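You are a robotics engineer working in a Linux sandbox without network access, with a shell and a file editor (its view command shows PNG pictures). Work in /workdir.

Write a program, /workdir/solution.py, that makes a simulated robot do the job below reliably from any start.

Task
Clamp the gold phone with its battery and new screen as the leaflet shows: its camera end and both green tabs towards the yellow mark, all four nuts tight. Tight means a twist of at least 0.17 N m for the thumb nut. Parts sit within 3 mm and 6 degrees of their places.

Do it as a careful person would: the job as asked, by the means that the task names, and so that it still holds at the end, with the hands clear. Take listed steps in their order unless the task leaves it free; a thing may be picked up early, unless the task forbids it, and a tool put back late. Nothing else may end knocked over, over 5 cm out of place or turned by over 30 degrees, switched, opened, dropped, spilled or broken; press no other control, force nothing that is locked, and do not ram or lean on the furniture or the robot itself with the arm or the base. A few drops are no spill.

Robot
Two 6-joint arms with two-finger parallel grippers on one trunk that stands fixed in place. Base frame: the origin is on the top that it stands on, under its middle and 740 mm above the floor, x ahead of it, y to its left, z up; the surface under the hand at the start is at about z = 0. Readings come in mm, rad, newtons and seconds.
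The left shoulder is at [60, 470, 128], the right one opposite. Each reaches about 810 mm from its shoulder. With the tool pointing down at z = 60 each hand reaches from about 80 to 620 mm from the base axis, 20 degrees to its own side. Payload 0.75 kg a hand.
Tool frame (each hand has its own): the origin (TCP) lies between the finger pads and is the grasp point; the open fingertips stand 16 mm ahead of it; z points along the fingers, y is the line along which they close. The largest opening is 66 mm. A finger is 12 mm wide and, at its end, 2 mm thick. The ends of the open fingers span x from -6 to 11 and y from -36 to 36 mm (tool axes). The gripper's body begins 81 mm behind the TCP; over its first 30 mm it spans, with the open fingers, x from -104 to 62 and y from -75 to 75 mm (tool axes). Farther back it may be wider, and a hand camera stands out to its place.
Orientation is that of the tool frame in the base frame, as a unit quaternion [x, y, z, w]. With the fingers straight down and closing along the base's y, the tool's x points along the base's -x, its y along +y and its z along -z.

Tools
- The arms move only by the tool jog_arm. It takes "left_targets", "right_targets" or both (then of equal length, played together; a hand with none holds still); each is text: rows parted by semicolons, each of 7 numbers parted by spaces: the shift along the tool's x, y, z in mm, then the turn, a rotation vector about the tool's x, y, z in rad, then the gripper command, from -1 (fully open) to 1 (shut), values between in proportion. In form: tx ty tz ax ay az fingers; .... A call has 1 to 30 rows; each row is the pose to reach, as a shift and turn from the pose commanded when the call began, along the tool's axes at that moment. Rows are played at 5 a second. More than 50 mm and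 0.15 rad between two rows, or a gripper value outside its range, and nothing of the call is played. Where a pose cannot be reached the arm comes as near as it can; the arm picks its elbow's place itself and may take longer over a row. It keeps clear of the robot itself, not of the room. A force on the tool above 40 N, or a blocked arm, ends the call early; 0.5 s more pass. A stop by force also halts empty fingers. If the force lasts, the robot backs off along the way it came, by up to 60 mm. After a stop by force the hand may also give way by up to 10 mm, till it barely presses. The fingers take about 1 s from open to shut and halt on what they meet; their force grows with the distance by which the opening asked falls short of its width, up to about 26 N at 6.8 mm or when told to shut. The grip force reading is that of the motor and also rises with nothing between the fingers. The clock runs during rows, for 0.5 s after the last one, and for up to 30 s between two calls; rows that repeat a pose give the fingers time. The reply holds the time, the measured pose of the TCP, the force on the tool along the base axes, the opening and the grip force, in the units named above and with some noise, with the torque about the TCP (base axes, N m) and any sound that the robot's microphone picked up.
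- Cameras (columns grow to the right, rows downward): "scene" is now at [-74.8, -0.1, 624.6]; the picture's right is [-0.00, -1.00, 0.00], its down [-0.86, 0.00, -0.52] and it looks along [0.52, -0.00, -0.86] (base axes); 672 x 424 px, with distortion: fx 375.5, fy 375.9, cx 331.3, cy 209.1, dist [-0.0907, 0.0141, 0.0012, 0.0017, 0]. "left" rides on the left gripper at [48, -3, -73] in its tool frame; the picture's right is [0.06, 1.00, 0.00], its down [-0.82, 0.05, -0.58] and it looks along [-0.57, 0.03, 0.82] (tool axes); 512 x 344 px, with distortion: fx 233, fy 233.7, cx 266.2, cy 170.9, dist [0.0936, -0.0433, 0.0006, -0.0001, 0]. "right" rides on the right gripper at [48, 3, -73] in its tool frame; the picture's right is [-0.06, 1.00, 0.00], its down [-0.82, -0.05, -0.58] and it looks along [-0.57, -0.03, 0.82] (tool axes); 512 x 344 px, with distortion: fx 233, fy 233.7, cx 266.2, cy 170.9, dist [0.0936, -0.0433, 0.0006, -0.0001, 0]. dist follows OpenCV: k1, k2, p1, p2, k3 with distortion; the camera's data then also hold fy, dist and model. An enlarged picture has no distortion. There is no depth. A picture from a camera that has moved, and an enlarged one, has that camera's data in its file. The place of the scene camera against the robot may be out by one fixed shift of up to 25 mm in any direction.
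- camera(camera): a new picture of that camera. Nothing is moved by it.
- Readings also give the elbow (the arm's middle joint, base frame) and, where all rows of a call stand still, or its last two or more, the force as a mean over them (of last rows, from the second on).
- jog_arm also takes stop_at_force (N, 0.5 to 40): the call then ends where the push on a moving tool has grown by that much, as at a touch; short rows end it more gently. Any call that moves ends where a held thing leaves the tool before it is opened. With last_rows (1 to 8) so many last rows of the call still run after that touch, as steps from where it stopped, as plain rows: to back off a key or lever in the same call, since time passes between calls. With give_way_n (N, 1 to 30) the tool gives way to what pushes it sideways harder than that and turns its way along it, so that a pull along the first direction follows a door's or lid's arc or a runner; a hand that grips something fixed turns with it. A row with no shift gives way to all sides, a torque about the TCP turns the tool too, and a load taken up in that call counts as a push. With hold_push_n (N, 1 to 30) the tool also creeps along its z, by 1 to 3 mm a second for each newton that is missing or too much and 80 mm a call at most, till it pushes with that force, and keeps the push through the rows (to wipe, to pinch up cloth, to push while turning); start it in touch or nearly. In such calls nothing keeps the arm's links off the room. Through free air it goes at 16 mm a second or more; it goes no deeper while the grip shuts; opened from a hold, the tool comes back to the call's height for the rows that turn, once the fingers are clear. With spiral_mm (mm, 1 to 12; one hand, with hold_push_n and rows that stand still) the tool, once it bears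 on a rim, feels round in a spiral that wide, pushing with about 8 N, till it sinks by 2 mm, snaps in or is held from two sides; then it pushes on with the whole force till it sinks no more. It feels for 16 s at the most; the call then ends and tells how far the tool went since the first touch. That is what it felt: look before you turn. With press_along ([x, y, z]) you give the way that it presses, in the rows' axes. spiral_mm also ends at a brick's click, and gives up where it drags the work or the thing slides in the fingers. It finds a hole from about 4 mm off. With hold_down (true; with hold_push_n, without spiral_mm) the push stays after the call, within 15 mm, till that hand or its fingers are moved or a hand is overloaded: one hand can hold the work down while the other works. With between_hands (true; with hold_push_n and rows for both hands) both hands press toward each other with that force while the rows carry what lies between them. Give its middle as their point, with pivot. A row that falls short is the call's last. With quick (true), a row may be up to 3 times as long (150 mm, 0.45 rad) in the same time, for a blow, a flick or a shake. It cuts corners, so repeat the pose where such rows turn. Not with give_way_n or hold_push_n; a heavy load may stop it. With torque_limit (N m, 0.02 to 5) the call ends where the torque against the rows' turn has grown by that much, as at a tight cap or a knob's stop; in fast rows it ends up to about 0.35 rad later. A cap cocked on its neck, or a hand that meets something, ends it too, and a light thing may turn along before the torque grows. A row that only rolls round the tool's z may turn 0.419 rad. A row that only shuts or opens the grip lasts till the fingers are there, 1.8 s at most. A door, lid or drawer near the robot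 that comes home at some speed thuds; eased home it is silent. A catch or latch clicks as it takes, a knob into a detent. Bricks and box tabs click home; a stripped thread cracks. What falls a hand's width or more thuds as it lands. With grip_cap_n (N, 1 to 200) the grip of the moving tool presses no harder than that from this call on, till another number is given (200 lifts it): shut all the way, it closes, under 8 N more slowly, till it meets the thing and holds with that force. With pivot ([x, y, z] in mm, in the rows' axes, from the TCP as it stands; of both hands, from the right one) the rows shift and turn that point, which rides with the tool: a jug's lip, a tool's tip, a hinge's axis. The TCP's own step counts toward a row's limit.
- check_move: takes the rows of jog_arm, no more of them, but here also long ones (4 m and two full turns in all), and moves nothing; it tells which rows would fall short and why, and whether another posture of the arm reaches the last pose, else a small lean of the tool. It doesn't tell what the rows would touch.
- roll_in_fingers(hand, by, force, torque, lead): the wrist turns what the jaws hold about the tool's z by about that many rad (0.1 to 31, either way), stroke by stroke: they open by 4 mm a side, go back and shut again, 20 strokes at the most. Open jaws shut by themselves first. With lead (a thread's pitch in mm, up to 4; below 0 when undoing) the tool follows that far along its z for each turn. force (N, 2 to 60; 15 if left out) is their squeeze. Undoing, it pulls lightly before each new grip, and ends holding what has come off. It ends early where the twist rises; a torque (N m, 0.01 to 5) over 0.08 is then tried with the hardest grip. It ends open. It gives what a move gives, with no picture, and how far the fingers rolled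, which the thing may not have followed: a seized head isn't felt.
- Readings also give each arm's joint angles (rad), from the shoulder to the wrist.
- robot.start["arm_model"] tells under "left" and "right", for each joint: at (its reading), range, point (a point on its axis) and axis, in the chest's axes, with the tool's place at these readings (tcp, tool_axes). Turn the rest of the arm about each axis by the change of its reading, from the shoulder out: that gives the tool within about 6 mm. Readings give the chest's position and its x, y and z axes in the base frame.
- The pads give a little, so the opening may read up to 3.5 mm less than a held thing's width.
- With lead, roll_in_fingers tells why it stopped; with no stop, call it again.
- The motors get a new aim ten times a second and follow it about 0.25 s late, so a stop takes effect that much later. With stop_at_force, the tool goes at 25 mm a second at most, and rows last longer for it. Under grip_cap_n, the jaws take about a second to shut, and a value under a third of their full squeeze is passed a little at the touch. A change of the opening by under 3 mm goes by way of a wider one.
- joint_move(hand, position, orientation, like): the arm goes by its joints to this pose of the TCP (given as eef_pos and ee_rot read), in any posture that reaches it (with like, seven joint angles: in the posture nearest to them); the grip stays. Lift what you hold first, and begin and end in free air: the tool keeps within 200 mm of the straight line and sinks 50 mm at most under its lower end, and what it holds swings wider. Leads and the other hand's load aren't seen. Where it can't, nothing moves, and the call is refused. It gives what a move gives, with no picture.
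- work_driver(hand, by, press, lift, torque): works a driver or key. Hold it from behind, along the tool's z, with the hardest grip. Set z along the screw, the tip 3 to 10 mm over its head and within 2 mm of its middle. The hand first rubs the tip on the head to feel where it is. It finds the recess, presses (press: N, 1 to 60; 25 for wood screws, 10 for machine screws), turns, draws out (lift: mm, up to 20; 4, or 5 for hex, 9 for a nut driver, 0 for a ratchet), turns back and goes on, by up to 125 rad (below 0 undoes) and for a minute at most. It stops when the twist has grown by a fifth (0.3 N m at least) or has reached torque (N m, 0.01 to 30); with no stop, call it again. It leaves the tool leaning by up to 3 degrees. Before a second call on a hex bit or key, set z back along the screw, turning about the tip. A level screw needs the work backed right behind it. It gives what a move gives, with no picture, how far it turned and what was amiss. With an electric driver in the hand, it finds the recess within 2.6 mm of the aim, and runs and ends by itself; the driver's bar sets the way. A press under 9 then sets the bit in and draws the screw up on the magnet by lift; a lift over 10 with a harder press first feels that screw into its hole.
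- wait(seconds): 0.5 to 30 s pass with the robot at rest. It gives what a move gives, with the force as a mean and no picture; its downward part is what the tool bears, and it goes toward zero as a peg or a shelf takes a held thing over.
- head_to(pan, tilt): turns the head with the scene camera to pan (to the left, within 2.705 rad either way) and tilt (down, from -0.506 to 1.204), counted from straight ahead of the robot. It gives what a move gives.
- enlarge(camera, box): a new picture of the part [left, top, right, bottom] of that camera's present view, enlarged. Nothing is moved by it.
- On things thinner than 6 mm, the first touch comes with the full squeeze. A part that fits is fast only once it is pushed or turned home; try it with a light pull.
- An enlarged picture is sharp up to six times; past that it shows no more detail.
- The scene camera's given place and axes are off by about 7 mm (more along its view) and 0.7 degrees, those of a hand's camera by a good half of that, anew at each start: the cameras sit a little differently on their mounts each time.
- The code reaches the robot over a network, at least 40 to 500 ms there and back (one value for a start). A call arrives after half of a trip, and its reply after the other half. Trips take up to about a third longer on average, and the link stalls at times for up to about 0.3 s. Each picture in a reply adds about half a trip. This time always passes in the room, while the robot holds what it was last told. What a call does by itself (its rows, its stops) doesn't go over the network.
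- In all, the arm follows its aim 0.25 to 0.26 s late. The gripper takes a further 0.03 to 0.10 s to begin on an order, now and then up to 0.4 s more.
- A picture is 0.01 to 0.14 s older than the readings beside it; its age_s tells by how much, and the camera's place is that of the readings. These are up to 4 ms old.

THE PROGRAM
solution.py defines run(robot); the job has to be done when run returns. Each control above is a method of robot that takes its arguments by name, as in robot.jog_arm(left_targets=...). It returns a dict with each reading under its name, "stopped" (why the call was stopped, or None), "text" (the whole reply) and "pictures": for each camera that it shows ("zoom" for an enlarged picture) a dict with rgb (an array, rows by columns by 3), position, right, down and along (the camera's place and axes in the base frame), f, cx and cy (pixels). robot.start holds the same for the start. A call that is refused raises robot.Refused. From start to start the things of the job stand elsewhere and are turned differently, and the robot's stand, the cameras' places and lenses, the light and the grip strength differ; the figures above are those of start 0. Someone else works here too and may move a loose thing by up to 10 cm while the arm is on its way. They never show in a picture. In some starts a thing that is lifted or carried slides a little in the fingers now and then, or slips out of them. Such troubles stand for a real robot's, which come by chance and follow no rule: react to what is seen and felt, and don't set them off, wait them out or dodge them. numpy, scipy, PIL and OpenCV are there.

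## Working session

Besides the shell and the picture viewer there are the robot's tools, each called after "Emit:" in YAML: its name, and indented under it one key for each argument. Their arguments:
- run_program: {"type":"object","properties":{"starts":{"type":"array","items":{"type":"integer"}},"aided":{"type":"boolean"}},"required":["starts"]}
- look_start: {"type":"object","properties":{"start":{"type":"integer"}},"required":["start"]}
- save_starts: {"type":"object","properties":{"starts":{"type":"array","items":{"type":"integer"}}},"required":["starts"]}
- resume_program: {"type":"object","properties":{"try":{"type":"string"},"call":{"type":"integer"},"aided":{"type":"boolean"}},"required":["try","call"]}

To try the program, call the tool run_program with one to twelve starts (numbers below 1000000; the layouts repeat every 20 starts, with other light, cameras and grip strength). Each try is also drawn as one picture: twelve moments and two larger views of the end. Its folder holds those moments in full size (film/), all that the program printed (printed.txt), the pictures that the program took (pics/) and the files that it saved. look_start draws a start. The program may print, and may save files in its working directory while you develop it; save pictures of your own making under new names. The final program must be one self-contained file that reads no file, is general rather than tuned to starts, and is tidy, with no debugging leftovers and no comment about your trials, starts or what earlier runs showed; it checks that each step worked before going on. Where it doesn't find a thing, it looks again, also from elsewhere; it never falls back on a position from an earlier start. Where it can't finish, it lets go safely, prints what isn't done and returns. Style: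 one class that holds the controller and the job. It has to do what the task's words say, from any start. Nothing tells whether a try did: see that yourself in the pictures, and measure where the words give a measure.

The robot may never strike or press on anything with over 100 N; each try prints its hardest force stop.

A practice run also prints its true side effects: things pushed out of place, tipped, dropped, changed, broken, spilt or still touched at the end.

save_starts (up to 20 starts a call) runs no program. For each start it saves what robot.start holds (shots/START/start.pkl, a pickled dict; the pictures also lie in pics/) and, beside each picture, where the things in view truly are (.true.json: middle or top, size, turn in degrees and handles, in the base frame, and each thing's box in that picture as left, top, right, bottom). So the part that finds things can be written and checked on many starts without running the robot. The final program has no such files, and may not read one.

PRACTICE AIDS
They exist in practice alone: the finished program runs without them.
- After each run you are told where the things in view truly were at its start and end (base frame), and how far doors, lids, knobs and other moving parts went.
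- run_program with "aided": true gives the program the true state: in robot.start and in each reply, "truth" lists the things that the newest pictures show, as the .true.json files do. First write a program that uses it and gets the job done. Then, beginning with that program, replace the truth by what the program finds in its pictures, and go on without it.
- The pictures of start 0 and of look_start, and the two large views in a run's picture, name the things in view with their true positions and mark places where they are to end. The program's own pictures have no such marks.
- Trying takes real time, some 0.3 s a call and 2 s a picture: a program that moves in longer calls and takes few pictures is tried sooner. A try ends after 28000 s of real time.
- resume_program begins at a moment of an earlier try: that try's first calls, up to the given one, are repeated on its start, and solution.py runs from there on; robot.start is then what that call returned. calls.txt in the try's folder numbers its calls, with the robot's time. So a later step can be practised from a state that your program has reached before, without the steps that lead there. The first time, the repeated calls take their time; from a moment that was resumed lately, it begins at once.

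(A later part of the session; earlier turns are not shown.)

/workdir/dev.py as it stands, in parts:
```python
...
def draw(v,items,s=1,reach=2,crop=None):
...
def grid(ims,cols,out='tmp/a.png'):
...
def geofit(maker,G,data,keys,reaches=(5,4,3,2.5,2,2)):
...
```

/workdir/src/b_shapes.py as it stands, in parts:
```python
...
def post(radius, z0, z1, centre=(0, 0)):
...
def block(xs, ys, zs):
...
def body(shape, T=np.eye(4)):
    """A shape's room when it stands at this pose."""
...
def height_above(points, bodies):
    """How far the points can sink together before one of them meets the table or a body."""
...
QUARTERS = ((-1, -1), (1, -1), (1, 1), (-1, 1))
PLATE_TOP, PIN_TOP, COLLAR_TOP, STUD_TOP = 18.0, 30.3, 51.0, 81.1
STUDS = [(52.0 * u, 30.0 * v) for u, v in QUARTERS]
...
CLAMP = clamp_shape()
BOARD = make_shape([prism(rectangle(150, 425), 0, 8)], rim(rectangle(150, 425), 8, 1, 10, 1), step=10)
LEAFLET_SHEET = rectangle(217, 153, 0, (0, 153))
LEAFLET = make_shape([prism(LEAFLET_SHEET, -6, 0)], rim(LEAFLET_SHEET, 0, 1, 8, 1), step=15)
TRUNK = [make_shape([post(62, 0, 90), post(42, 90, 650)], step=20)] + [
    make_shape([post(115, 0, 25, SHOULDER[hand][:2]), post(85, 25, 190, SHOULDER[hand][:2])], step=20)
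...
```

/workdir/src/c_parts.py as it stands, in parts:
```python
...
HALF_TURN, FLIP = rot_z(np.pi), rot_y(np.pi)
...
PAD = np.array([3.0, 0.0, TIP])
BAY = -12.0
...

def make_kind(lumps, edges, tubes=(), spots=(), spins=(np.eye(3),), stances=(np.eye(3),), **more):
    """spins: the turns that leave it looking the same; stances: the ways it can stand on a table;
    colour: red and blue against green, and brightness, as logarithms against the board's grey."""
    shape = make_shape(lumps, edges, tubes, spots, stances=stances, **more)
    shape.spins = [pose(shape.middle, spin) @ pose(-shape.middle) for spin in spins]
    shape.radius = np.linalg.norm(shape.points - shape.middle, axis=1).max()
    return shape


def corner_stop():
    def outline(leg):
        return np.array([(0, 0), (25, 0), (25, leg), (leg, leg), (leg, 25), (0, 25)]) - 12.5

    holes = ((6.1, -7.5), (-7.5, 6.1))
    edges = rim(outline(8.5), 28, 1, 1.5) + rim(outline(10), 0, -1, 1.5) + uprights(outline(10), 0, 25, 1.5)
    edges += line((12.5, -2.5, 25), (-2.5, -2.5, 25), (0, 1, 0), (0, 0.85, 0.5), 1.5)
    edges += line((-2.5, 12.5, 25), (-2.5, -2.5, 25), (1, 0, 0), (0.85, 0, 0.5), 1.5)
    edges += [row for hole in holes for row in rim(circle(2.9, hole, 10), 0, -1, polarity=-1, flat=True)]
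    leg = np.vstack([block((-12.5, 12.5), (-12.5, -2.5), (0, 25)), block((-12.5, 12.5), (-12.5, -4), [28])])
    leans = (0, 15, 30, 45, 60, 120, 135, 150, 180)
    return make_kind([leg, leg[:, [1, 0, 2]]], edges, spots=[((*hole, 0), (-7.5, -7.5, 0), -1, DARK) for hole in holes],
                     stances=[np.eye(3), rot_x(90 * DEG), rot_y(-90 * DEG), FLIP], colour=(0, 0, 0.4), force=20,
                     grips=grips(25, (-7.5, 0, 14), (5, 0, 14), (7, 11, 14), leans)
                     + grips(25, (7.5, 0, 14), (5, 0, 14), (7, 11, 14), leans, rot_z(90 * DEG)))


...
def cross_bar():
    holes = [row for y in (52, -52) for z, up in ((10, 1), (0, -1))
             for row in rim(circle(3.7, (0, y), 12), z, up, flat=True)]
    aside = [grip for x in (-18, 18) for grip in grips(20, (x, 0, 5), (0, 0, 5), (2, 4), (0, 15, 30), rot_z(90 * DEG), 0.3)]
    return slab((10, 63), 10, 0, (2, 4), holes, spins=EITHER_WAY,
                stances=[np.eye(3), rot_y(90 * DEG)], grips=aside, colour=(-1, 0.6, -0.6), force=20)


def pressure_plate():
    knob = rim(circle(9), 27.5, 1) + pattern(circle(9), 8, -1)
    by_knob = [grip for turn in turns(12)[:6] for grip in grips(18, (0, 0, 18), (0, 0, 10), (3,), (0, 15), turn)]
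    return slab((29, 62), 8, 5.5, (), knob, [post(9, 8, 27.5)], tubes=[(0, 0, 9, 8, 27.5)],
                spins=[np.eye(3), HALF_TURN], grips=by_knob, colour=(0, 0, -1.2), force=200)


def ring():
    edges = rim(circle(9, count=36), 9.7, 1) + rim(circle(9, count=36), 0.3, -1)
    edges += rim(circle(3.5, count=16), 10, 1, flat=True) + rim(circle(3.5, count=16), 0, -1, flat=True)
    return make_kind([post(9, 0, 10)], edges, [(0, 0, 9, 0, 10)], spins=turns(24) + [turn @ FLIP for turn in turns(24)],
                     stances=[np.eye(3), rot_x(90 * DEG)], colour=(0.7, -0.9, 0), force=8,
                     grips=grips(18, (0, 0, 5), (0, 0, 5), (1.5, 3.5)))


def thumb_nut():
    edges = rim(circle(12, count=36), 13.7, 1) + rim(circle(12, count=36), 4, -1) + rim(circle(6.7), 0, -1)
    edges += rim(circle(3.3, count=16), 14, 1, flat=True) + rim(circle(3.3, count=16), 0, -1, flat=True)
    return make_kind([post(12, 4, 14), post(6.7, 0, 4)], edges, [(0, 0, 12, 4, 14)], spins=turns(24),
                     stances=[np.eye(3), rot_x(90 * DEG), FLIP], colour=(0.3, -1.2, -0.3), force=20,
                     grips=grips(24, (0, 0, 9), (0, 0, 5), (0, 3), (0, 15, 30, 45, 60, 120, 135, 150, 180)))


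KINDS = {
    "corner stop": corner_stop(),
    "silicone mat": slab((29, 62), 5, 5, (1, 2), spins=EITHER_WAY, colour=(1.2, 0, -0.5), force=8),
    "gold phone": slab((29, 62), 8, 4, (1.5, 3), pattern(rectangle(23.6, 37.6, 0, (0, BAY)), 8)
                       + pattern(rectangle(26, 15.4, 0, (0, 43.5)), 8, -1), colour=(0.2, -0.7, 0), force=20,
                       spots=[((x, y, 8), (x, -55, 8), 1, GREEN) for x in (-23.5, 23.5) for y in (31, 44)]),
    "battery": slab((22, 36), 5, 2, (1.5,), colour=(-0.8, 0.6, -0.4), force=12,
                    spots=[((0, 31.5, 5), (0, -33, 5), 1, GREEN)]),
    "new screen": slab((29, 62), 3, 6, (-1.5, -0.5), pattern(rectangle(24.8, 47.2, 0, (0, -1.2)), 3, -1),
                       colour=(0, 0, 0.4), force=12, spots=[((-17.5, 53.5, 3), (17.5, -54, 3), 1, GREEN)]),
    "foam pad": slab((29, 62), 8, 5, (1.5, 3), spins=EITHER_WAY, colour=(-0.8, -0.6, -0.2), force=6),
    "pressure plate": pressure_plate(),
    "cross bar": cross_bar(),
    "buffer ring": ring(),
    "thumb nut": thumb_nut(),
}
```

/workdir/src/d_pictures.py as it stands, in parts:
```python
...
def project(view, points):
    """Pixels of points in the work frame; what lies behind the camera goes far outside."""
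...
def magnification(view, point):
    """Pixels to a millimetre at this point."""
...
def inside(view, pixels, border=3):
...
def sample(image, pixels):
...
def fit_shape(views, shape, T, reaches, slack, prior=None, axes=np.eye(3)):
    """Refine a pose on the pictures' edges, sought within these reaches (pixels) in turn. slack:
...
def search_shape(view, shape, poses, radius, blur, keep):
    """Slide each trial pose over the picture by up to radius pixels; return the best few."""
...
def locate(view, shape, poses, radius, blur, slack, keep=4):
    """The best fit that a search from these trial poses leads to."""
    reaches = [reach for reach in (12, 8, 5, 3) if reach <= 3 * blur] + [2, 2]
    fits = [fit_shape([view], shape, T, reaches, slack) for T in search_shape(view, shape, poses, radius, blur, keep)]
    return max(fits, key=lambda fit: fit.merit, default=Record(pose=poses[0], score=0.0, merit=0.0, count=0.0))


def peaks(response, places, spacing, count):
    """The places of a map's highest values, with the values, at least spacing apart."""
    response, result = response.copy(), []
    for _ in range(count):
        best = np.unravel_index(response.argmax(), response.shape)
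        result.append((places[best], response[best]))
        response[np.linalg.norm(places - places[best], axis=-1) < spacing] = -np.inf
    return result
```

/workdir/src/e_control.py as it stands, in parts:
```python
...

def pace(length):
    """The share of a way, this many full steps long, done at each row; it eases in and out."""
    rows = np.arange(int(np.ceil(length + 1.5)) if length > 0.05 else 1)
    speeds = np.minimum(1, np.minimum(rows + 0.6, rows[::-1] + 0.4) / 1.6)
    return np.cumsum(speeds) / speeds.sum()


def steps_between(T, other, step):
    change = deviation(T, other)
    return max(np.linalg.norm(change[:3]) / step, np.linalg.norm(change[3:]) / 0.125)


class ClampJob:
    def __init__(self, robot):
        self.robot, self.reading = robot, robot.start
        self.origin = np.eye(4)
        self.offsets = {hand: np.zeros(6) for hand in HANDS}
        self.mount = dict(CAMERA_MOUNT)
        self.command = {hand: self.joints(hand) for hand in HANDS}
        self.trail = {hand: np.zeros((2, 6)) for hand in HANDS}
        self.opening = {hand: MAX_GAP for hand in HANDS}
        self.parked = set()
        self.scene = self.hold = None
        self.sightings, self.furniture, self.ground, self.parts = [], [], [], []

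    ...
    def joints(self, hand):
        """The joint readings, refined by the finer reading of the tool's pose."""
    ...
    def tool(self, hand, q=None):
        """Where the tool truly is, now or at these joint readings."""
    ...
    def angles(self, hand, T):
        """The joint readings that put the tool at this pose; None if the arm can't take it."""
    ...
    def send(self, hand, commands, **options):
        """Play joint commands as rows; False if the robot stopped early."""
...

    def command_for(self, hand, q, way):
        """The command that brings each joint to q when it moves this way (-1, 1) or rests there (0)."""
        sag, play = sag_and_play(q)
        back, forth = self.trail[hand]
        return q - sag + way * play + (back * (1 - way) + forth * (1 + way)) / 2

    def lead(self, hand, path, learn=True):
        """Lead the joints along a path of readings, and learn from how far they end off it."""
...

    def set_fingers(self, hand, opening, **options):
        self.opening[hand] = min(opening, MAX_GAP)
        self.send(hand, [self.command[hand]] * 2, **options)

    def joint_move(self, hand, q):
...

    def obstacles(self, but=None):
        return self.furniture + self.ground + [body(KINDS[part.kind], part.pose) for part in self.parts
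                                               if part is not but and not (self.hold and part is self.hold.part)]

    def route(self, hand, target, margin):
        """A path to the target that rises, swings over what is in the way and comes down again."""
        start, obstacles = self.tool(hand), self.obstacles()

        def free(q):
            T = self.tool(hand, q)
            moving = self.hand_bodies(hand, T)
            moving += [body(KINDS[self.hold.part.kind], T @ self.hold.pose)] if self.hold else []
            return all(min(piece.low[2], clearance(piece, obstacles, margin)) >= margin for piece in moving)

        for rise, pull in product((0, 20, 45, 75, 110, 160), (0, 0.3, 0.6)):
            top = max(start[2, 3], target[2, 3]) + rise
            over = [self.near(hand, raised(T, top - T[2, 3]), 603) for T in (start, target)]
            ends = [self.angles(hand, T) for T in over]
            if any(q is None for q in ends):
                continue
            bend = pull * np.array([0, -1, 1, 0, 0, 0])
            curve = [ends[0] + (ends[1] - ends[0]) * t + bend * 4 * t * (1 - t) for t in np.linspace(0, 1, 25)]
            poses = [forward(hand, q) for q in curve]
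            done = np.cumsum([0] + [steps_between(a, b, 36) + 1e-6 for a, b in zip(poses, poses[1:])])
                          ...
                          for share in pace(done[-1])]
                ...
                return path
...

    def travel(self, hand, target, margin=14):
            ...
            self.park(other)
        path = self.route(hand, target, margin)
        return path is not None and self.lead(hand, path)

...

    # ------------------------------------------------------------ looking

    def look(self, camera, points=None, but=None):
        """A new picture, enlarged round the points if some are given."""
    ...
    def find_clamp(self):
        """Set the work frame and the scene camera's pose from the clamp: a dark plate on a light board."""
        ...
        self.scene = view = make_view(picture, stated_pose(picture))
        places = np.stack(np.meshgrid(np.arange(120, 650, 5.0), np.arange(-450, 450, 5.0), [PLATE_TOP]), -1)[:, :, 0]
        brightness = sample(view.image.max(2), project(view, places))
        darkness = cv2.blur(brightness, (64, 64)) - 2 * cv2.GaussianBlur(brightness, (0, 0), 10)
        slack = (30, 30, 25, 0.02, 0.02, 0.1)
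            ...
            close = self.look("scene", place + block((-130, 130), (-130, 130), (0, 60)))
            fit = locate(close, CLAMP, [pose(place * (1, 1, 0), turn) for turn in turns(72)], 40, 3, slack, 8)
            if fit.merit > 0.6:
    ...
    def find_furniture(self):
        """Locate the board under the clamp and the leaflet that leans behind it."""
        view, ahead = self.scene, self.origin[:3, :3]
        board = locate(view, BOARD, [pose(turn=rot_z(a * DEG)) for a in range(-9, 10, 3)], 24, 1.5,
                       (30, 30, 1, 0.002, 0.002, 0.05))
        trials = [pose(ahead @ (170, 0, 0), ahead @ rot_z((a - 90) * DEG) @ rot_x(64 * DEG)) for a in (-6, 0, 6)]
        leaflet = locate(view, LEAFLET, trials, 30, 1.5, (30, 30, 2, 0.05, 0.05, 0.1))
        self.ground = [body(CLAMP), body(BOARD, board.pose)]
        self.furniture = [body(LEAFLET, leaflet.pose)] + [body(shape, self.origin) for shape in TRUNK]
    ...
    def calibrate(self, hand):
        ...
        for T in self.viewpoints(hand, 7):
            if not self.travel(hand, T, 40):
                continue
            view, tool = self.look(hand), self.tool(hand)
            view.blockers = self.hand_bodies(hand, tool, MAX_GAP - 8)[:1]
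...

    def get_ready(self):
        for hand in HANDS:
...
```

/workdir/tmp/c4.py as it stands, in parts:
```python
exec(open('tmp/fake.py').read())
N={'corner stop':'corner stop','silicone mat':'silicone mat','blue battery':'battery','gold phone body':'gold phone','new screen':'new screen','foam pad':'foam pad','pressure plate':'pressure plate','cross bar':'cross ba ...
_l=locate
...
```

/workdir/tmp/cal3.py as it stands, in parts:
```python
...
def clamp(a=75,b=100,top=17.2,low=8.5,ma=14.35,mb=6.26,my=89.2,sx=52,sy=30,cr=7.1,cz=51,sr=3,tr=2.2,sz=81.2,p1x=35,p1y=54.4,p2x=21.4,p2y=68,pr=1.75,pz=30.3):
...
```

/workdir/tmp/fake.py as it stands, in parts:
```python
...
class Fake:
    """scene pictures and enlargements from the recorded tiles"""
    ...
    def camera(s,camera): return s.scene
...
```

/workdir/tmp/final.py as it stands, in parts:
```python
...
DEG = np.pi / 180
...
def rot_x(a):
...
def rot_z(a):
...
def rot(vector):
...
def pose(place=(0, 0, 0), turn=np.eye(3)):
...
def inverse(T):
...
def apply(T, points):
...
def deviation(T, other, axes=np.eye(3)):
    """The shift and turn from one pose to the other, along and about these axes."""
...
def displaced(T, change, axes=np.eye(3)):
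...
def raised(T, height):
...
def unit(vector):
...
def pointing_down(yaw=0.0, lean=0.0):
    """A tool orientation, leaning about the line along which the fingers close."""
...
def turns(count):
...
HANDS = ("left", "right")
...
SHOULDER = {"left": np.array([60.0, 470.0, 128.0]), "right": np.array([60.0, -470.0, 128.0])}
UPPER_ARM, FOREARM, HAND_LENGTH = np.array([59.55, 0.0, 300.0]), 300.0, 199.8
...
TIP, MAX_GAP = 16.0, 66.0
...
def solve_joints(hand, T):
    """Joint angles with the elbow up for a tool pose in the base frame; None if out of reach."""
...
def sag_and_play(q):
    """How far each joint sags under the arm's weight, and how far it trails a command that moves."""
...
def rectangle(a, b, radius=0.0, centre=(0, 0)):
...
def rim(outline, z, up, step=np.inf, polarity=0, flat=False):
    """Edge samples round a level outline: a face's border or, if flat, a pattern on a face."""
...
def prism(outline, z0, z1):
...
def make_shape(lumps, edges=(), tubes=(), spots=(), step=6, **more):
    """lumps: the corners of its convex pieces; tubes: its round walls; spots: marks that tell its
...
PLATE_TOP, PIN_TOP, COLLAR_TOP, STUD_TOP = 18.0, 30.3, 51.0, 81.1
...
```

View /workdir/tmp/a.png

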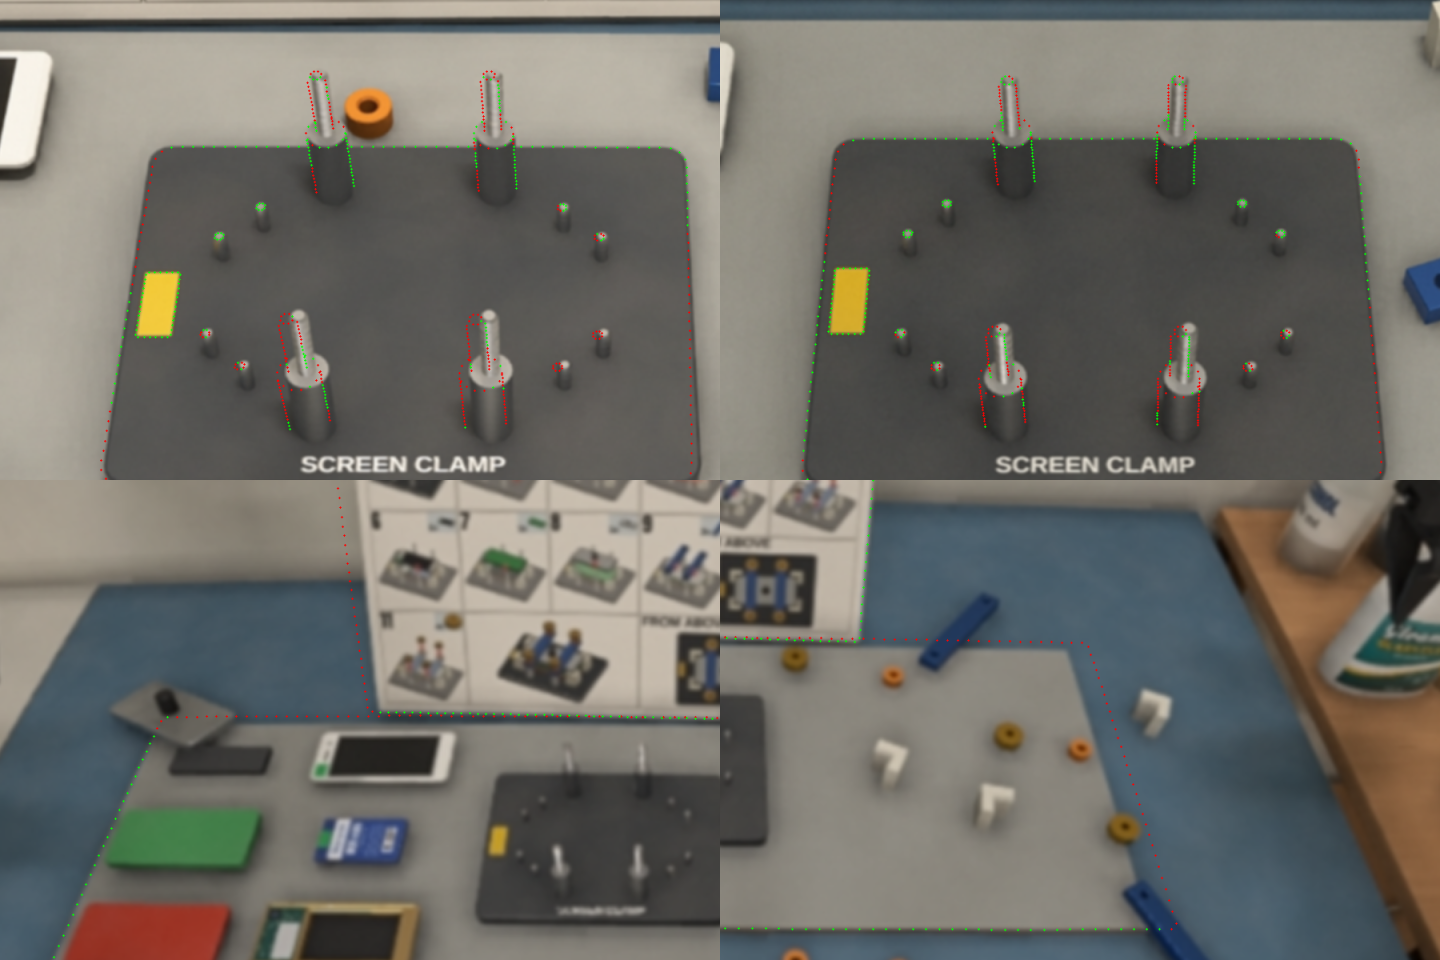

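```bash
cd /workdir; python3 - <<'EOF'
s=open('src/d_pictures.py').read()
a=s.index("    reaches = [reach for reach in (12"); b=s.index("def peaks(")
s=s[:a]+'''    reaches = [reach for reach in (12, 8, 5, 3) if reach <= 3 * blur] + [2, 2]
    best = Record(pose=poses[0], score=0.0, merit=0.0, count=0.0)
    for T in search_shape(view, shape, poses, radius, blur, keep):
        best = max(best, fit_shape([view], shape, T, reaches, slack), key=lambda fit: fit.merit)
    while True:
        again = fit_shape([view], shape, best.pose, reaches[:1] + reaches, slack)
        if again.merit < best.merit + 0.02:
            return best
        best = again


'''+s[b:]
open('src/d_pictures.py','w').write(s)
s=open('src/e_control.py').read()
s=s.replace("for turn in turns(72)], 40, 3, slack, 8)","for turn in turns(120)], 50, 4, slack, 8)")
s=s.replace("darkness = cv2.blur(brightness, (64, 64)) - 2 * cv2.GaussianBlur(brightness, (0, 0), 10)","darkness = cv2.blur(brightness, (64, 64)) - cv2.GaussianBlur(brightness, (0, 0), 10)").replace("np.arange(120, 650, 5.0), np.arange(-450, 450, 5.0), [PLATE_TOP]","np.arange(160, 650, 5.0), np.arange(-400, 400, 5.0), [PLATE_TOP]")
open('src/e_control.py','w').write(s)
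EOF
cat > tmp/c6.py <<'EOF'
exec(open('tmp/fake.py').read())
_l=locate
def locate(v,sh,*a):
    f=_l(v,sh,*a); last.append((v,sh,f)); return f
B=[];Lf=[]
def board(a=145,b=412): return make_shape([prism(rectangle(a,b),0,8)],rim(rectangle(a,b),8,1,10,1),step=50)
def leaf(a=210,b=150): o=rectangle(a,b,0,(0,b)); return make_shape([prism(o,-6,0)],rim(o,0,1,8,0),step=50)
for k in range(10):
    last=[]; F=Fake(f'runs/009_start{k}'); j=ClampJob(F); ok=j.find_clamp(); v=j.scene
    b=_l(v,board(),[pose((0,27,0))],8,1.5,(30,30,1,.002,.002,.05)); B.append([v,b.pose,(30,30,.1,.002,.002,.05)])
    l=_l(v,leaf(),[pose((165,0,0),rot_z(-90*DEG)@rot_x(64*DEG))],20,1.5,(30,30,2,.05,.05,.1)); Lf.append([v,l.pose,(30,30,1,.05,.05,.1)])
    print(ok,[round(float(f.score),2) for _,_,f in last],inverse(j.origin)[:3,3],v.camera[:3,3],round(b.score,2),b.pose[:2,3],round(l.score,2),l.pose[:3,3],np.degrees(np.arccos(l.pose[2,2])).round(1))
geofit(board,dict(a=145,b=412),B,['a','b'],(3,2,2)); geofit(leaf,dict(a=210,b=150),Lf,['a','b'],(3,2,2)); print(np.array([b[1][:2,3] for b in B]).T)
EOF
python3 tmp/c6.py
```

```text
True [0.69] [378.42  57.42   0.  ] [-445.07  -54.43  615.69] 0.81 [-0.36 27.26] 0.96 [159.55  17.74   3.85] 59.8
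True [0.75] [356.34  61.07   0.  ] [-428.39  -57.34  621.34] 0.79 [-0.23 27.62] 0.97 [154.21   0.58   3.64] 60.3
True [0.74] [328.99   5.65   0.  ] [-399.22   -3.46  619.14] 0.78 [ 0.03 27.42] 0.97 [154.76   0.85   3.72] 60.6
True [0.72] [334.47   1.19   0.  ] [-394.24    1.67  619.11] 0.86 [-0.1  25.92] 0.94 [162.69   3.28   4.22] 60.1
True [0.75] [376.38  55.32   0.  ] [-451.02  -51.82  639.07] 0.77 [-0.14 23.65] 0.97 [154.08   0.8    3.92] 60.3
True [0.73] [373.44  56.25   0.  ] [-443.36  -53.14  616.78] 0.84 [-0.57 24.95] 0.96 [160.8    8.27   4.02] 60.2
True [0.73] [360.05  48.93   0.  ] [-433.19  -56.89  617.78] 0.94 [-0.6  25.18] 0.95 [160.06  15.04   3.52] 60.3
True [0.76] [377.27  61.63   0.  ] [-449.4  -49.   609.5] 0.86 [-1.03 25.22] 0.97 [157.17  -6.72   3.37] 60.6
True [0.74] [376.27  12.89   0.  ] [-441.17   -7.24  618.78] 0.83 [-0.31 25.25] 0.94 [164.1    1.01   3.98] 60.2
True [0.72] [364.91  52.     0.  ] [-439.7   -54.43  625.37] 0.81 [-0.06 27.47] 0.96 [154.25   1.15   3.72] 60.4
{'a': 144.59, 'b': 413.51}
{'a': 210.4, 'b': 150.45}
[[-0.55 -0.47 -0.27 -0.34 -0.48 -0.8  -0.81 -1.27 -0.52 -0.3 ]
 [25.55 25.6  25.54 25.84 25.23 25.47 25.51 25.57 25.53 25.67]]
```

```bash
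cd /workdir; python3 - <<'EOF'
s=open('src/b_shapes.py').read()
s=s.replace("rectangle(150, 425)","rectangle(144.6, 413.5)").replace("rectangle(217, 153, 0, (0, 153))","rectangle(210.4, 150.5, 0, (0, 150.5))").replace("rim(LEAFLET_SHEET, 0, 1, 8, 1)","rim(LEAFLET_SHEET, 0, 1, 8)")
open('src/b_shapes.py','w').write(s)

s=open('src/c_parts.py').read()
s=s.replace("colour=(0, 0, 0.4), force=20,","colour=(0, 0, 0.35), force=20,\n                     twin=rot(unit(np.array([1, 1, 0])) * np.pi),").replace("colour=(-1, 0.6, -0.6)","colour=(-0.45, 0.52, -0.6)").replace("colour=(0, 0, -1.2), force=200","colour=(0, 0, -1.2), patch=12, force=200")
s=s.replace("colour=(0.7, -0.9, 0)","colour=(0.5, -0.6, -0.1)").replace("colour=(0.3, -1.2, -0.3), force=20,","colour=(0.2, -0.7, -0.35), force=20, twin=FLIP,").replace("colour=(1.2, 0, -0.5)","colour=(0.92, -0.2, -0.47)").replace("colour=(0.2, -0.7, 0)","colour=(0.17, -0.35, -0.2)").replace("colour=(-0.8, 0.6, -0.4)","colour=(-0.28, 0.55, -0.55)").replace("colour=(-0.8, -0.6, -0.2)","colour=(-0.6, -0.42, -0.29)")
s=s.replace("(22, 36), 5, 2, (1.5,)","(22, 36), 5, 2, (2.5,)").replace("(-1.5, -0.5)","(-1.5, -0.5, 0.7)")
a=s.index("def make_kind"); b=s.index("def corner_stop")
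s=s[:a]+'''def make_kind(lumps, edges, tubes=(), spots=(), spins=(np.eye(3),), stances=(np.eye(3),), twin=HALF_TURN,
              patch=None, **more):
    """spins: the turns that leave it the same; twin: one that nearly does; stances: the ways it can stand;
    colour: that of a patch of this radius, as colour_features gives it; force: how hard to grip it."""
    shape = make_shape(lumps, edges, tubes, spots, stances=stances, **more)
    shape.twin, *shape.spins = (pose(shape.middle, turn) @ pose(-shape.middle) for turn in (twin, *spins))
    shape.radius = np.linalg.norm(shape.points - shape.middle, axis=1).max()
    shape.patch, shape.round = patch or shape.radius, len(spins) > 4
    return shape


'''+s[b:]
s=s.rstrip()+'''


def make_steps():
    """The leaflet's steps: a part, its seat on the clamp and how far above that it must fit in."""
    steps = [("corner stop", pose((27.5 * u, 60.5 * v, PLATE_TOP), turn), PIN_TOP)
             for (u, v), turn in zip(QUARTERS, turns(4))]
    steps += [("silicone mat", pose((0, 0, 18)), 46), ("gold phone", pose((0, 0, 23)), 46),
              ("battery", pose((0, BAY, 26)), 31), ("new screen", pose((0, 0, 31)), 46),
              ("foam pad", pose((0, 0, 34)), 46), ("pressure plate", pose((0, 0, 42)), 46)]
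    steps += [("cross bar", pose((0, y, COLLAR_TOP), rot_z(90 * DEG)), STUD_TOP) for y in (-30, 30)]
    steps += [("buffer ring", pose((*stud, 61)), STUD_TOP) for stud in STUDS]
    steps += [("thumb nut", pose((*STUDS[k], 71)), STUD_TOP) for k in (0, 2, 1, 3)]
    return [Record(kind=kind, seat=seat, entry=top - seat[2, 3]) for kind, seat, top in steps]


STEPS = make_steps()

'''
open('src/c_parts.py','w').write(s)

s=open('src/d_pictures.py').read()
s=s.rstrip()+'''


def colour_features(rgb, grey):
    """Red against green, blue against green and brightness, as logarithms against this grey."""
    red, green, blue = np.moveaxis(np.log((rgb + 10) / (grey + 10)), -1, 0)
    return np.stack([red - green, blue - green, (red + green + blue) / 3], -1)


def likeness(features, colour):
    """From 0 to 1: how much more the pixels look like this colour than like the board, table or clamp."""
    own, *others = (np.square((features - c) / (0.14, 0.16, 0.22)).sum(-1)
                    for c in (colour, (0, 0, 0), (-0.27, 0.21, -0.19), (0, 0.07, -0.56)))
    return (np.exp(-own / 10) * (1 + np.tanh((np.min(others, axis=0) - own) / 2)) / 2).astype(np.float32)


def silhouettes(view, bodies):
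    mask = np.zeros(view.rgb.shape[:2], np.uint8)
    for other in bodies:
        pixels = project(view, other.points)
        pixels = pixels[pixels[:, 0] > -1e4]
        if len(pixels):
            cv2.fillConvexPoly(mask, cv2.convexHull(pixels.round().astype(np.int32)), 1)
    return mask


def level_grid(xs, ys, z):
    return np.stack(np.meshgrid(xs, ys, [z]), -1)[:, :, 0].astype(float)

'''
open('src/d_pictures.py','w').write(s)

s=open('src/e_control.py').read()
s=s.replace('''def pace(length):''','''class Setback(Exception):
    """Something did not go as planned; the step is begun again from a new look."""


def pace(length):''')
s=s.replace('''        self.trail = {hand: np.zeros((2, 6)) for hand in HANDS}
''','''        self.trim = np.zeros(3)
''').replace('''        self.scene = self.hold = None
''','''        self.clamp = np.eye(4)
        self.scene = self.hold = None
''').replace("self.sightings, self.furniture, self.ground, self.parts = [], [], [], []","self.sightings, self.furniture, self.board, self.parts = [], [], [], []")
a=s.index("    def command_for("); b=s.index("    def set_fingers(")
s=s[:a]+'''    def lead(self, hand, path, rest=True):
        """Lead the joints along a path of readings, commanding each ahead by its sag and play."""
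        before, way, commands = self.joints(hand), np.zeros(6), []
        for q in path:
            moves = abs(q - before) > np.where(way == 0, (2.5e-3, 1e-3, 1e-3, 3e-4, 3e-4, 3e-3), 3e-4)
            way, before = np.where(moves, np.sign(q - before), way), np.where(moves, q, before)
            sag, play = sag_and_play(before)
            commands.append(before - sag + way * play)
        if not self.send(hand, commands + [commands[-1], before - sag] * rest):
            raise Setback(self.reading["stopped"])

    def straight(self, hand, start, target, step=36):
        change = deviation(start, target)
        return [self.angles(hand, self.near(hand, displaced(start, change * share)))
                for share in pace(steps_between(start, target, step))]

    def glide(self, hand, *targets, step=36, rest=True):
        """Move the tool in straight lines through the targets, by at most step mm a row."""
        poses = [self.tool(hand)] + [trimmed(target, self.trim) for target in targets]
        path = [q for start, end in zip(poses, poses[1:]) for q in self.straight(hand, start, end, step)]
        if any(q is None for q in path):
            raise Setback("a pose is out of reach")
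        self.lead(hand, path, rest)

    def miss(self, hand, target):
        """How far the fingertips lie from where the target has them."""
        return apply(self.tool(hand), PAD) - apply(target, PAD)

    def settle(self, hand, target, sideways, upright, tries=6):
        """Come down onto the target again and again, aiming better, until within these distances of it."""
        for attempt in range(tries):
            self.glide(hand, *[raised(target, 4)] * (attempt > 0), target, step=4)
            miss, patience = self.miss(hand, target), 1 + attempt / tries
            if np.hypot(*miss[:2]) < sideways * patience and abs(miss[2]) < upright * patience:
                return True
            self.trim = np.clip(self.trim - miss * (0.8 if attempt < 2 else 0.5), -6, 6)
        return False

'''+s[b:]
s=s.replace('''def steps_between(''','''def trimmed(T, shift):
    """The tool pose with its fingertips shifted; sideways by the wrist alone, which has the least play."""
    x, y, z = shift @ T[:3, :3]
    return T @ pose((0, 0, z - HAND_LENGTH), rot(np.array([-y, x, 0]) / (HAND_LENGTH + TIP))) @ pose((0, 0, HAND_LENGTH))


def steps_between(''')
a=s.index("    def obstacles("); b=s.index("    def route(")
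s=s[:a]+'''    def ground(self):
        """What a loose part may rest on."""
        return self.board + [body(CLAMP, self.clamp)] + [body(part.shape, part.pose) for part in self.parts if part.step]

    def obstacles(self, but=None):
        held = self.hold and self.hold.part
        return self.furniture + self.board + [body(CLAMP, self.clamp)] * bool(self.board) + [
            body(part.shape, part.pose) for part in self.parts if part is not but and part is not held]

'''+s[b:]
s=s.replace("body(KINDS[self.hold.part.kind], ","body(self.hold.part.shape, ")
a=s.index("        path = self.route(hand, target, margin)"); b=s.index("    # ------------------------------------------------------------ looking")
s=s[:a]+'''        path, self.trim = self.route(hand, target, margin), np.zeros(3)
        if path is None:
            raise Setback("there is no free way")
        self.lead(hand, path)

    def park(self, hand):
        """Move a hand aside, out of the scene camera's and the other hand's way."""
        q = solve_joints(hand, pose(SHOULDER[hand] + (270, 0, 130), pointing_down()))
        path = self.route(hand, self.tool(hand, q), 25) if self.board else None
        if path is not None:
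            self.lead(hand, path)
        self.joint_move(hand, q)
        self.parked.add(hand)

'''+s[b:]
s=s.replace('''np.stack(np.meshgrid(np.arange(160, 650, 5.0), np.arange(-400, 400, 5.0), [PLATE_TOP]), -1)[:, :, 0]''','level_grid(range(160, 650, 5), range(-400, 400, 5), PLATE_TOP)')
s=s.replace('''rot_z(a * DEG)) for a in range(-9, 10, 3)], 24, 1.5,''','''rot_z(a * DEG)) for a in range(-9, 10, 3)], 24, 1.5,''').replace("pose(ahead @ (170, 0, 0), ahead @ rot_z((a - 90) * DEG) @ rot_x(64 * DEG))","pose(ahead @ (160, 0, 4), ahead @ rot_z((a - 90) * DEG) @ rot_x(60 * DEG))")
s=s.replace("self.ground = [body(CLAMP), body(BOARD, board.pose)]","self.board = [body(BOARD, board.pose)]")
s=s.replace('''            if not self.travel(hand, T, 40):
                continue
''','''            self.travel(hand, T, 40)
''')
a=s.index("    def get_ready(")
s=s[:a]
open('src/e_control.py','w').write(s)
EOF
cat > src/f_survey.py <<'EOF'
    # ------------------------------------------------------------ finding the parts

    def rested(self, shape, T, eye):
        """The pose slid along the line of sight until the part rests on what is under it."""
        ground = self.ground()
        for _ in range(3):
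            ray = apply(T, shape.middle) - eye
            T = pose(ray / ray[2] * (30 - height_above(apply(raised(T, 30), shape.points), ground))) @ T
        return T

    def identify(self, view, shape, place, radius):
        """The best fit of a part, standing or leaning in any way, within radius of the place."""
        scale, eye, small = magnification(view, place), view.camera[:3, 3], shape.radius < 30
        stances = [(stance, 0.02 if small else 0.1, 0.03 * (k > 0)) for k, stance in enumerate(shape.stances)]
        if small:
            stances += [(rot_x(a * DEG), 0.3, 0.1) for a in (25, 55, -25, 150)]
        fits = []
        for stance, tilt, doubt in stances:
            headings = 1 if shape.round and abs(stance[2, 2]) > 0.99 else 36 if small else 90
            middle = apply(self.rested(shape, pose(place, stance) @ pose(-shape.middle), eye), shape.middle)
            trials = [pose(middle, turn @ stance) @ pose(-shape.middle) for turn in turns(headings)]
            fit = locate(view, shape, trials, radius * scale, max(1.5, scale), (20, 20, 2 if small else 8, tilt, tilt, 0.2))
            if small:
                fit = fit_shape([view], shape, self.rested(shape, fit.pose, eye), (3, 2), (9, 9, 0.5, tilt, tilt, 0.2))
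            fit.merit -= doubt
            fits.append(fit)
            if fit.score > 0.8:
                break
        return max(fits, key=lambda fit: fit.merit)

    def coloured(self, view, shape, T):
        """How much of the part's outline in the picture has its colour."""
        mask = silhouettes(view, [body(shape, T)]) > 0
        share = likeness(colour_features(view.rgb[mask], self.grey), shape.colour).sum() / max(mask.sum(), 1)
        return share * (shape.radius / shape.patch) ** 1.2

    def search(self, kind, wanted):
        """Look closely at the patches of a part's colour that nothing known explains, till enough are found."""
        shape, view = KINDS[kind], self.scene
        places = apply(self.origin * (1, 1, 0, 1), level_grid(range(0, 760, 3), range(-590, 590, 3), 0))
        places[..., 2] = 15
        pixels, alike = project(view, places), likeness(colour_features(view.rgb, self.grey), shape.colour)
        tried, misses = np.ones(places.shape[:2], np.float32) * inside(view, pixels), 0
        while wanted > 0 and misses < 8:
            known = self.furniture + [body(part.shape, part.pose) for part in self.parts]
            seen = sample(alike * (1 - cv2.dilate(silhouettes(view, known), np.ones((3, 3)))), pixels) * tried
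            near, far = (cv2.GaussianBlur(seen, (0, 0), shape.patch * k) for k in (0.12, 0.4))
            [(place, value)] = peaks(near - far, places, 0, 1)
            for _ in range(3):
                weight = seen * (np.linalg.norm(places - place, axis=-1) < shape.patch * 1.1) + 1e-9
                place = np.tensordot(weight, places, 2) / weight.sum()
            close = self.look("scene", place + block(*[(-shape.radius - 12, shape.radius + 12)] * 2, (-15, 15)))
            fit = self.identify(close, shape, place, 10 + shape.radius / 6)
            if fit.merit > 0.45 and self.coloured(close, shape, fit.pose) > 0.1:
                self.parts.append(Record(kind=kind, shape=shape, pose=fit.pose, step=None))
                wanted -= 1
            else:
                tried *= np.linalg.norm(places - place, axis=-1) > shape.patch * 0.7
                misses += 1

    def survey(self):
        """With the hands aside, check that all is where it was and find what is not."""
        for hand in sorted(set(HANDS) - self.parked):
            self.park(hand)
        self.scene = view = self.look("scene")
        board = level_grid(range(-130, 130, 8), range(-370, 400, 8), 8)
        self.grey = np.median(sample(view.rgb, project(view, board)).reshape(-1, 3), axis=0)
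        self.parts = [part for part in self.parts if part.step or self.still_there(part)]
        for kind in sorted(KINDS, key=lambda kind: -KINDS[kind].patch):
            self.search(kind, sum(step.kind == kind for step in STEPS) - sum(part.kind == kind for part in self.parts))

    def still_there(self, part):
        return self.coloured(self.scene, part.shape, part.pose) > 0.1

EOF
cat > tmp/s1.py <<'EOF'
exec(open('tmp/fake.py').read())
N={'corner stop':'corner stop','silicone mat':'silicone mat','blue battery':'battery','gold phone body':'gold phone','new screen':'new screen','foam pad':'foam pad','pressure plate':'pressure plate','cross bar':'cross bar','buffer ring':'buffer ring','thumb nut':'thumb nut'}
_i=ClampJob.identify
def ident(s,v,sh,pl,r):
    f=_i(s,v,sh,pl,r); kind=[k for k in KINDS if KINDS[k] is sh][0]; c=s.coloured(v,sh,f.pose); seen.append((kind,v,f,c)); return f
ClampJob.identify=ident
ims=[]; COL={}
for k in map(int,sys.argv[1:]):
    seen=[]; F=Fake(glob.glob(f'runs/0*_start{k}/pics/039_zoom.png')[-1][:-18] if k>9 else f'runs/009_start{k}'); j=ClampJob(F); j.parked=set(HANDS); j.find_clamp(); j.find_furniture(); t=time.time(); j.survey()
    print(k,len(j.parts),'zooms',len(seen),round(time.time()-t),' '.join(f"{n[:2]}{n.split()[-1][0]}:{f.merit:.2f}/{c:.2f}"+('' if any(p.pose is f.pose for p in j.parts) else 'X')+(f't{np.degrees(np.arccos(f.pose[2,2])):.0f}' if f.pose[2,2]<.997 else '') for n,v,f,c in seen))
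    for n,v,f,c in seen:
        ok=any(p.pose is f.pose for p in j.parts)
        if ok:
            m=silhouettes(v,[body(KINDS[n],f.pose)])>0; ft=colour_features(v.rgb[m],j.grey); w=likeness(ft,KINDS[n].colour); COL.setdefault(n,[]).append(w@ft/w.sum())
        if f.merit<.6 or (f.pose[2,2]<.997 and KINDS[n].radius<30):
            im=draw(v,[(KINDS[n],f.pose)],2); u=(project(v,apply(f.pose,KINDS[n].middle))*2).astype(int); h=int(max(KINDS[n].radius*magnification(v,f.pose[:3,3])*2.2,70))
            im=cv2.resize(cv2.getRectSubPix(im,(2*h,2*h),(float(u[0]),float(u[1]))),(180,180),interpolation=cv2.INTER_AREA); cv2.putText(im,f'{k} {n[-4:]} {f.merit:.2f} {"" if ok else "X"}',(2,12),0,.45,(255,255,0)); ims.append(im)
for n,c in COL.items(): print(n,np.median(c,0),end='; ')
if ims: grid(ims[:48],8)
EOF
python3 tmp/s1.py 0 3
```

```text
0 6 zooms 60 116 gop:0.00/0.62X gop:0.02/0.57X gop:0.02/0.23Xt5 gop:0.33/0.59X gop:0.01/0.62X gop:0.60/0.27t9 fop:0.81/0.92 sim:0.87/0.93 nes:0.05/0.03X nes:0.15/0.05X nes:0.00/0.00X nes:0.14/0.04X nes:0.20/0.05X nes:0.37/0.05X nes:0.22/0.00X nes:0.25/0.00X crb:0.93/0.76t8 crb:0.24/0.00X crb:0.24/0.00X crb:0.03/0.00Xt90 crb:0.20/0.00Xt90 crb:0.28/0.00X crb:0.17/0.00Xt86 crb:0.42/0.66Xt11 crb:0.03/0.00X bab:0.00/0.02X bab:0.00/0.01X bab:0.00/0.01X bab:0.28/0.01Xt18 bab:0.00/0.02X bab:0.11/0.34X bab:0.05/0.01X bab:0.13/0.02X cos:0.24/0.04Xt149 cos:0.08/0.03Xt132 cos:0.34/0.06Xt33 cos:0.19/0.03Xt151 cos:0.16/0.01Xt180 cos:0.41/0.05Xt90 cos:0.21/0.04X cos:0.39/0.04Xt147 thn:0.80/0.62 thn:0.31/0.35Xt90 thn:0.37/0.35Xt90 thn:0.27/0.23Xt32 thn:0.22/0.02Xt42 thn:0.21/0.06Xt132 thn:0.37/0.34Xt90 thn:0.21/0.10Xt132 thn:0.20/0.16Xt133 prp:0.38/1.02X prp:0.85/0.80t9 bur:0.32/0.30Xt46 bur:0.37/0.22Xt90 bur:0.37/0.22Xt90 bur:0.30/0.00Xt133 bur:0.08/0.47Xt90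 bur:0.30/0.43Xt47 bur:0.30/0.01Xt133 bur:0.06/0.48X
3 3 zooms 67 105 gop:0.19/0.05X gop:0.02/0.65X gop:0.00/0.01X gop:0.40/0.05X gop:0.11/0.02X gop:0.32/0.65X gop:0.03/0.61X gop:0.07/0.20X fop:0.69/0.40 sim:0.93/0.94 nes:0.30/0.12X nes:0.30/0.06X nes:0.15/0.08X nes:0.22/0.12X nes:0.31/0.06X nes:0.22/0.01X nes:0.06/0.19X nes:0.08/0.05X crb:0.43/0.16Xt5 crb:0.06/0.00X crb:0.13/0.00X crb:0.06/0.00X crb:0.11/0.00Xt90 crb:0.00/0.00X crb:0.04/0.00X crb:0.47/0.00Xt7 bab:0.19/0.23X bab:0.01/0.02X bab:0.00/0.02X bab:0.00/0.01X bab:0.05/0.01X bab:0.01/0.01X bab:0.04/0.01X bab:0.27/0.00X cos:0.26/0.18Xt90 cos:0.24/0.16Xt90 cos:0.26/0.15Xt47 cos:0.12/0.12X cos:0.20/0.18Xt57 cos:0.32/0.07Xt180 cos:0.15/0.10Xt22 cos:0.23/0.06X thn:0.53/0.33t91 thn:0.21/0.11Xt45 thn:0.16/0.15Xt46 thn:0.16/0.15Xt47 thn:0.14/0.13Xt38 thn:0.15/0.13Xt46 thn:0.17/0.12Xt38 thn:0.14/0.17Xt47 thn:0.15/0.09Xt46 prp:0.19/0.63X prp:0.20/0.65X prp:0.19/0.67X prp:0.21/0.75X prp:0.22/2.87X prp:0.20/0.66X prp:0.20/0.66X prp:0.20/0.63X bur:0.65/0.03Xt45 bur:0.63/0.01Xt46 bur:0.65/0.01Xt45 bur:0.65/0.04Xt45 bur:0.63/0.01Xt46 bur:0.63/0.01Xt46 bur:0.63/0.01Xt46 bur:0.63/0.01Xt46
gold phone [ 0.15 -0.33 -0.21]; foam pad [-0.59 -0.4  -0.36]; silicone mat [ 0.91 -0.17 -0.51]; cross bar [-0.5   0.54 -0.76]; thumb nut [ 0.22 -0.87 -0.47]; pressure plate [-0.01  0.05 -1.23]; 
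```

```bash
cd /workdir; python3 - <<'EOF'
s=open('src/b_shapes.py').read()
s=s.replace("make_shape([post(62, 0, 90), post(42, 90, 650)], step=20)","make_shape([post(62, 0, 20), np.vstack([post(45, 20, 60), post(25, 330, 340, (-50, 0))])], step=20)")
open('src/b_shapes.py','w').write(s)
EOF
python3 tmp/s1.py 0 3
```

```text
0 18 zooms 41 77 gop:0.00/0.62X gop:0.02/0.56X gop:0.07/0.61X gop:0.00/0.52X gop:0.21/0.21X gop:0.03/0.55X gop:0.33/0.59X gop:0.01/0.62X fop:0.81/0.92 sim:0.87/0.93 nes:0.21/0.18X nes:0.33/0.17X nes:0.00/0.09X nes:0.07/0.11X nes:0.00/0.10X nes:0.00/0.08X nes:0.00/0.06X nes:0.04/0.07X crb:0.93/0.76t8 crb:0.65/0.80t5 bab:1.08/0.50 cos:0.42/0.33X cos:0.36/0.38Xt180 cos:0.53/0.50 cos:0.41/0.32Xt149 cos:0.55/0.43 cos:0.52/0.44 cos:0.31/0.43Xt90 cos:0.35/0.37Xt149 cos:0.38/0.32Xt90 cos:0.47/0.14t90 thn:0.80/0.62 thn:0.67/0.61 thn:0.65/0.59 thn:0.69/0.59 prp:0.38/1.02X prp:0.85/0.80t9 bur:0.83/0.58 bur:0.78/0.52 bur:0.79/0.49 bur:0.83/0.59
3 18 zooms 35 64 gop:0.83/0.30 fop:0.94/0.92 sim:0.94/0.94 nes:0.18/0.18X nes:0.28/0.18X nes:0.00/0.15X nes:0.01/0.13X nes:0.00/0.11X nes:0.00/0.15X nes:0.00/0.12X nes:0.00/0.08X crb:0.94/0.85 crb:0.93/0.85 bab:0.95/0.50 cos:0.33/0.40Xt90 cos:0.47/0.32 cos:0.25/0.46X cos:0.31/0.32Xt90 cos:0.47/0.33 cos:0.62/0.43 cos:0.40/0.28Xt90 cos:0.37/0.25Xt90 cos:0.44/0.07Xt149 cos:0.32/0.19Xt180 cos:0.36/0.13Xt90 thn:0.90/0.67 thn:0.76/0.48 thn:0.79/0.60 thn:0.31/0.38Xt90 thn:0.53/0.33t91 prp:0.90/0.66t6 bur:0.83/0.59 bur:0.81/0.56t35 bur:0.87/0.56 bur:0.89/0.59
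foam pad [-0.58 -0.4  -0.35]; silicone mat [ 0.91 -0.17 -0.51]; cross bar [-0.45  0.52 -0.69]; battery [-0.29  0.57 -0.5 ]; corner stop [ 0.01 -0.01  0.37]; thumb nut [ 0.23 -0.88 -0.59]; pressure plate [-0.01  0.04 -1.25]; buffer ring [ 0.47 -0.77 -0.3 ]; gold phone [ 0.15 -0.33 -0.18]; 
```

```bash
cd /workdir; cat > tmp/s2.py <<'EOF'
exec(open('tmp/fake.py').read())
ims=[]; sh=KINDS['corner stop']
for k in (0,3,7,8):
    F=Fake(f'runs/009_start{k}'); j=ClampJob(F); j.find_clamp(); j.find_furniture()
    ts=[t for t in F.truth if t['name']=='corner stop']; c0=[t for t in F.truth if 'mat' in t['name']][0]['centre']
    for t in ts:
        c=np.array(t['centre'])-np.array([c0[0]+95,c0[1]-359,0]); v=j.look('scene',c+block((-30,30),(-30,30),(-15,15))); v.blockers=[]
        Rs=[rot_z(t['yaw']*DEG)] if t['tilt']<10 else [R@s for R in turns(36) for s in sh.stances[1:3]]
        f=locate(v,sh,[pose(c,R)@pose(-sh.middle) for R in Rs],40,2.5,(20,20,.5,.02,.02,.2),6)
        u=project(v,apply(f.pose,sh.middle)); im=draw(v,[(sh,f.pose)],3); im=cv2.getRectSubPix(im,(360,360),(float(u[0]*3),float(u[1]*3))); cv2.putText(im,f'{f.score:.2f} {f.merit:.2f} {(apply(f.pose,sh.middle)-c).round()}',(2,14),0,.5,(255,255,0)); ims.append(im)
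grid(ims[:12],4)
EOF
python3 tmp/s2.py
```

```text
(no output)
```

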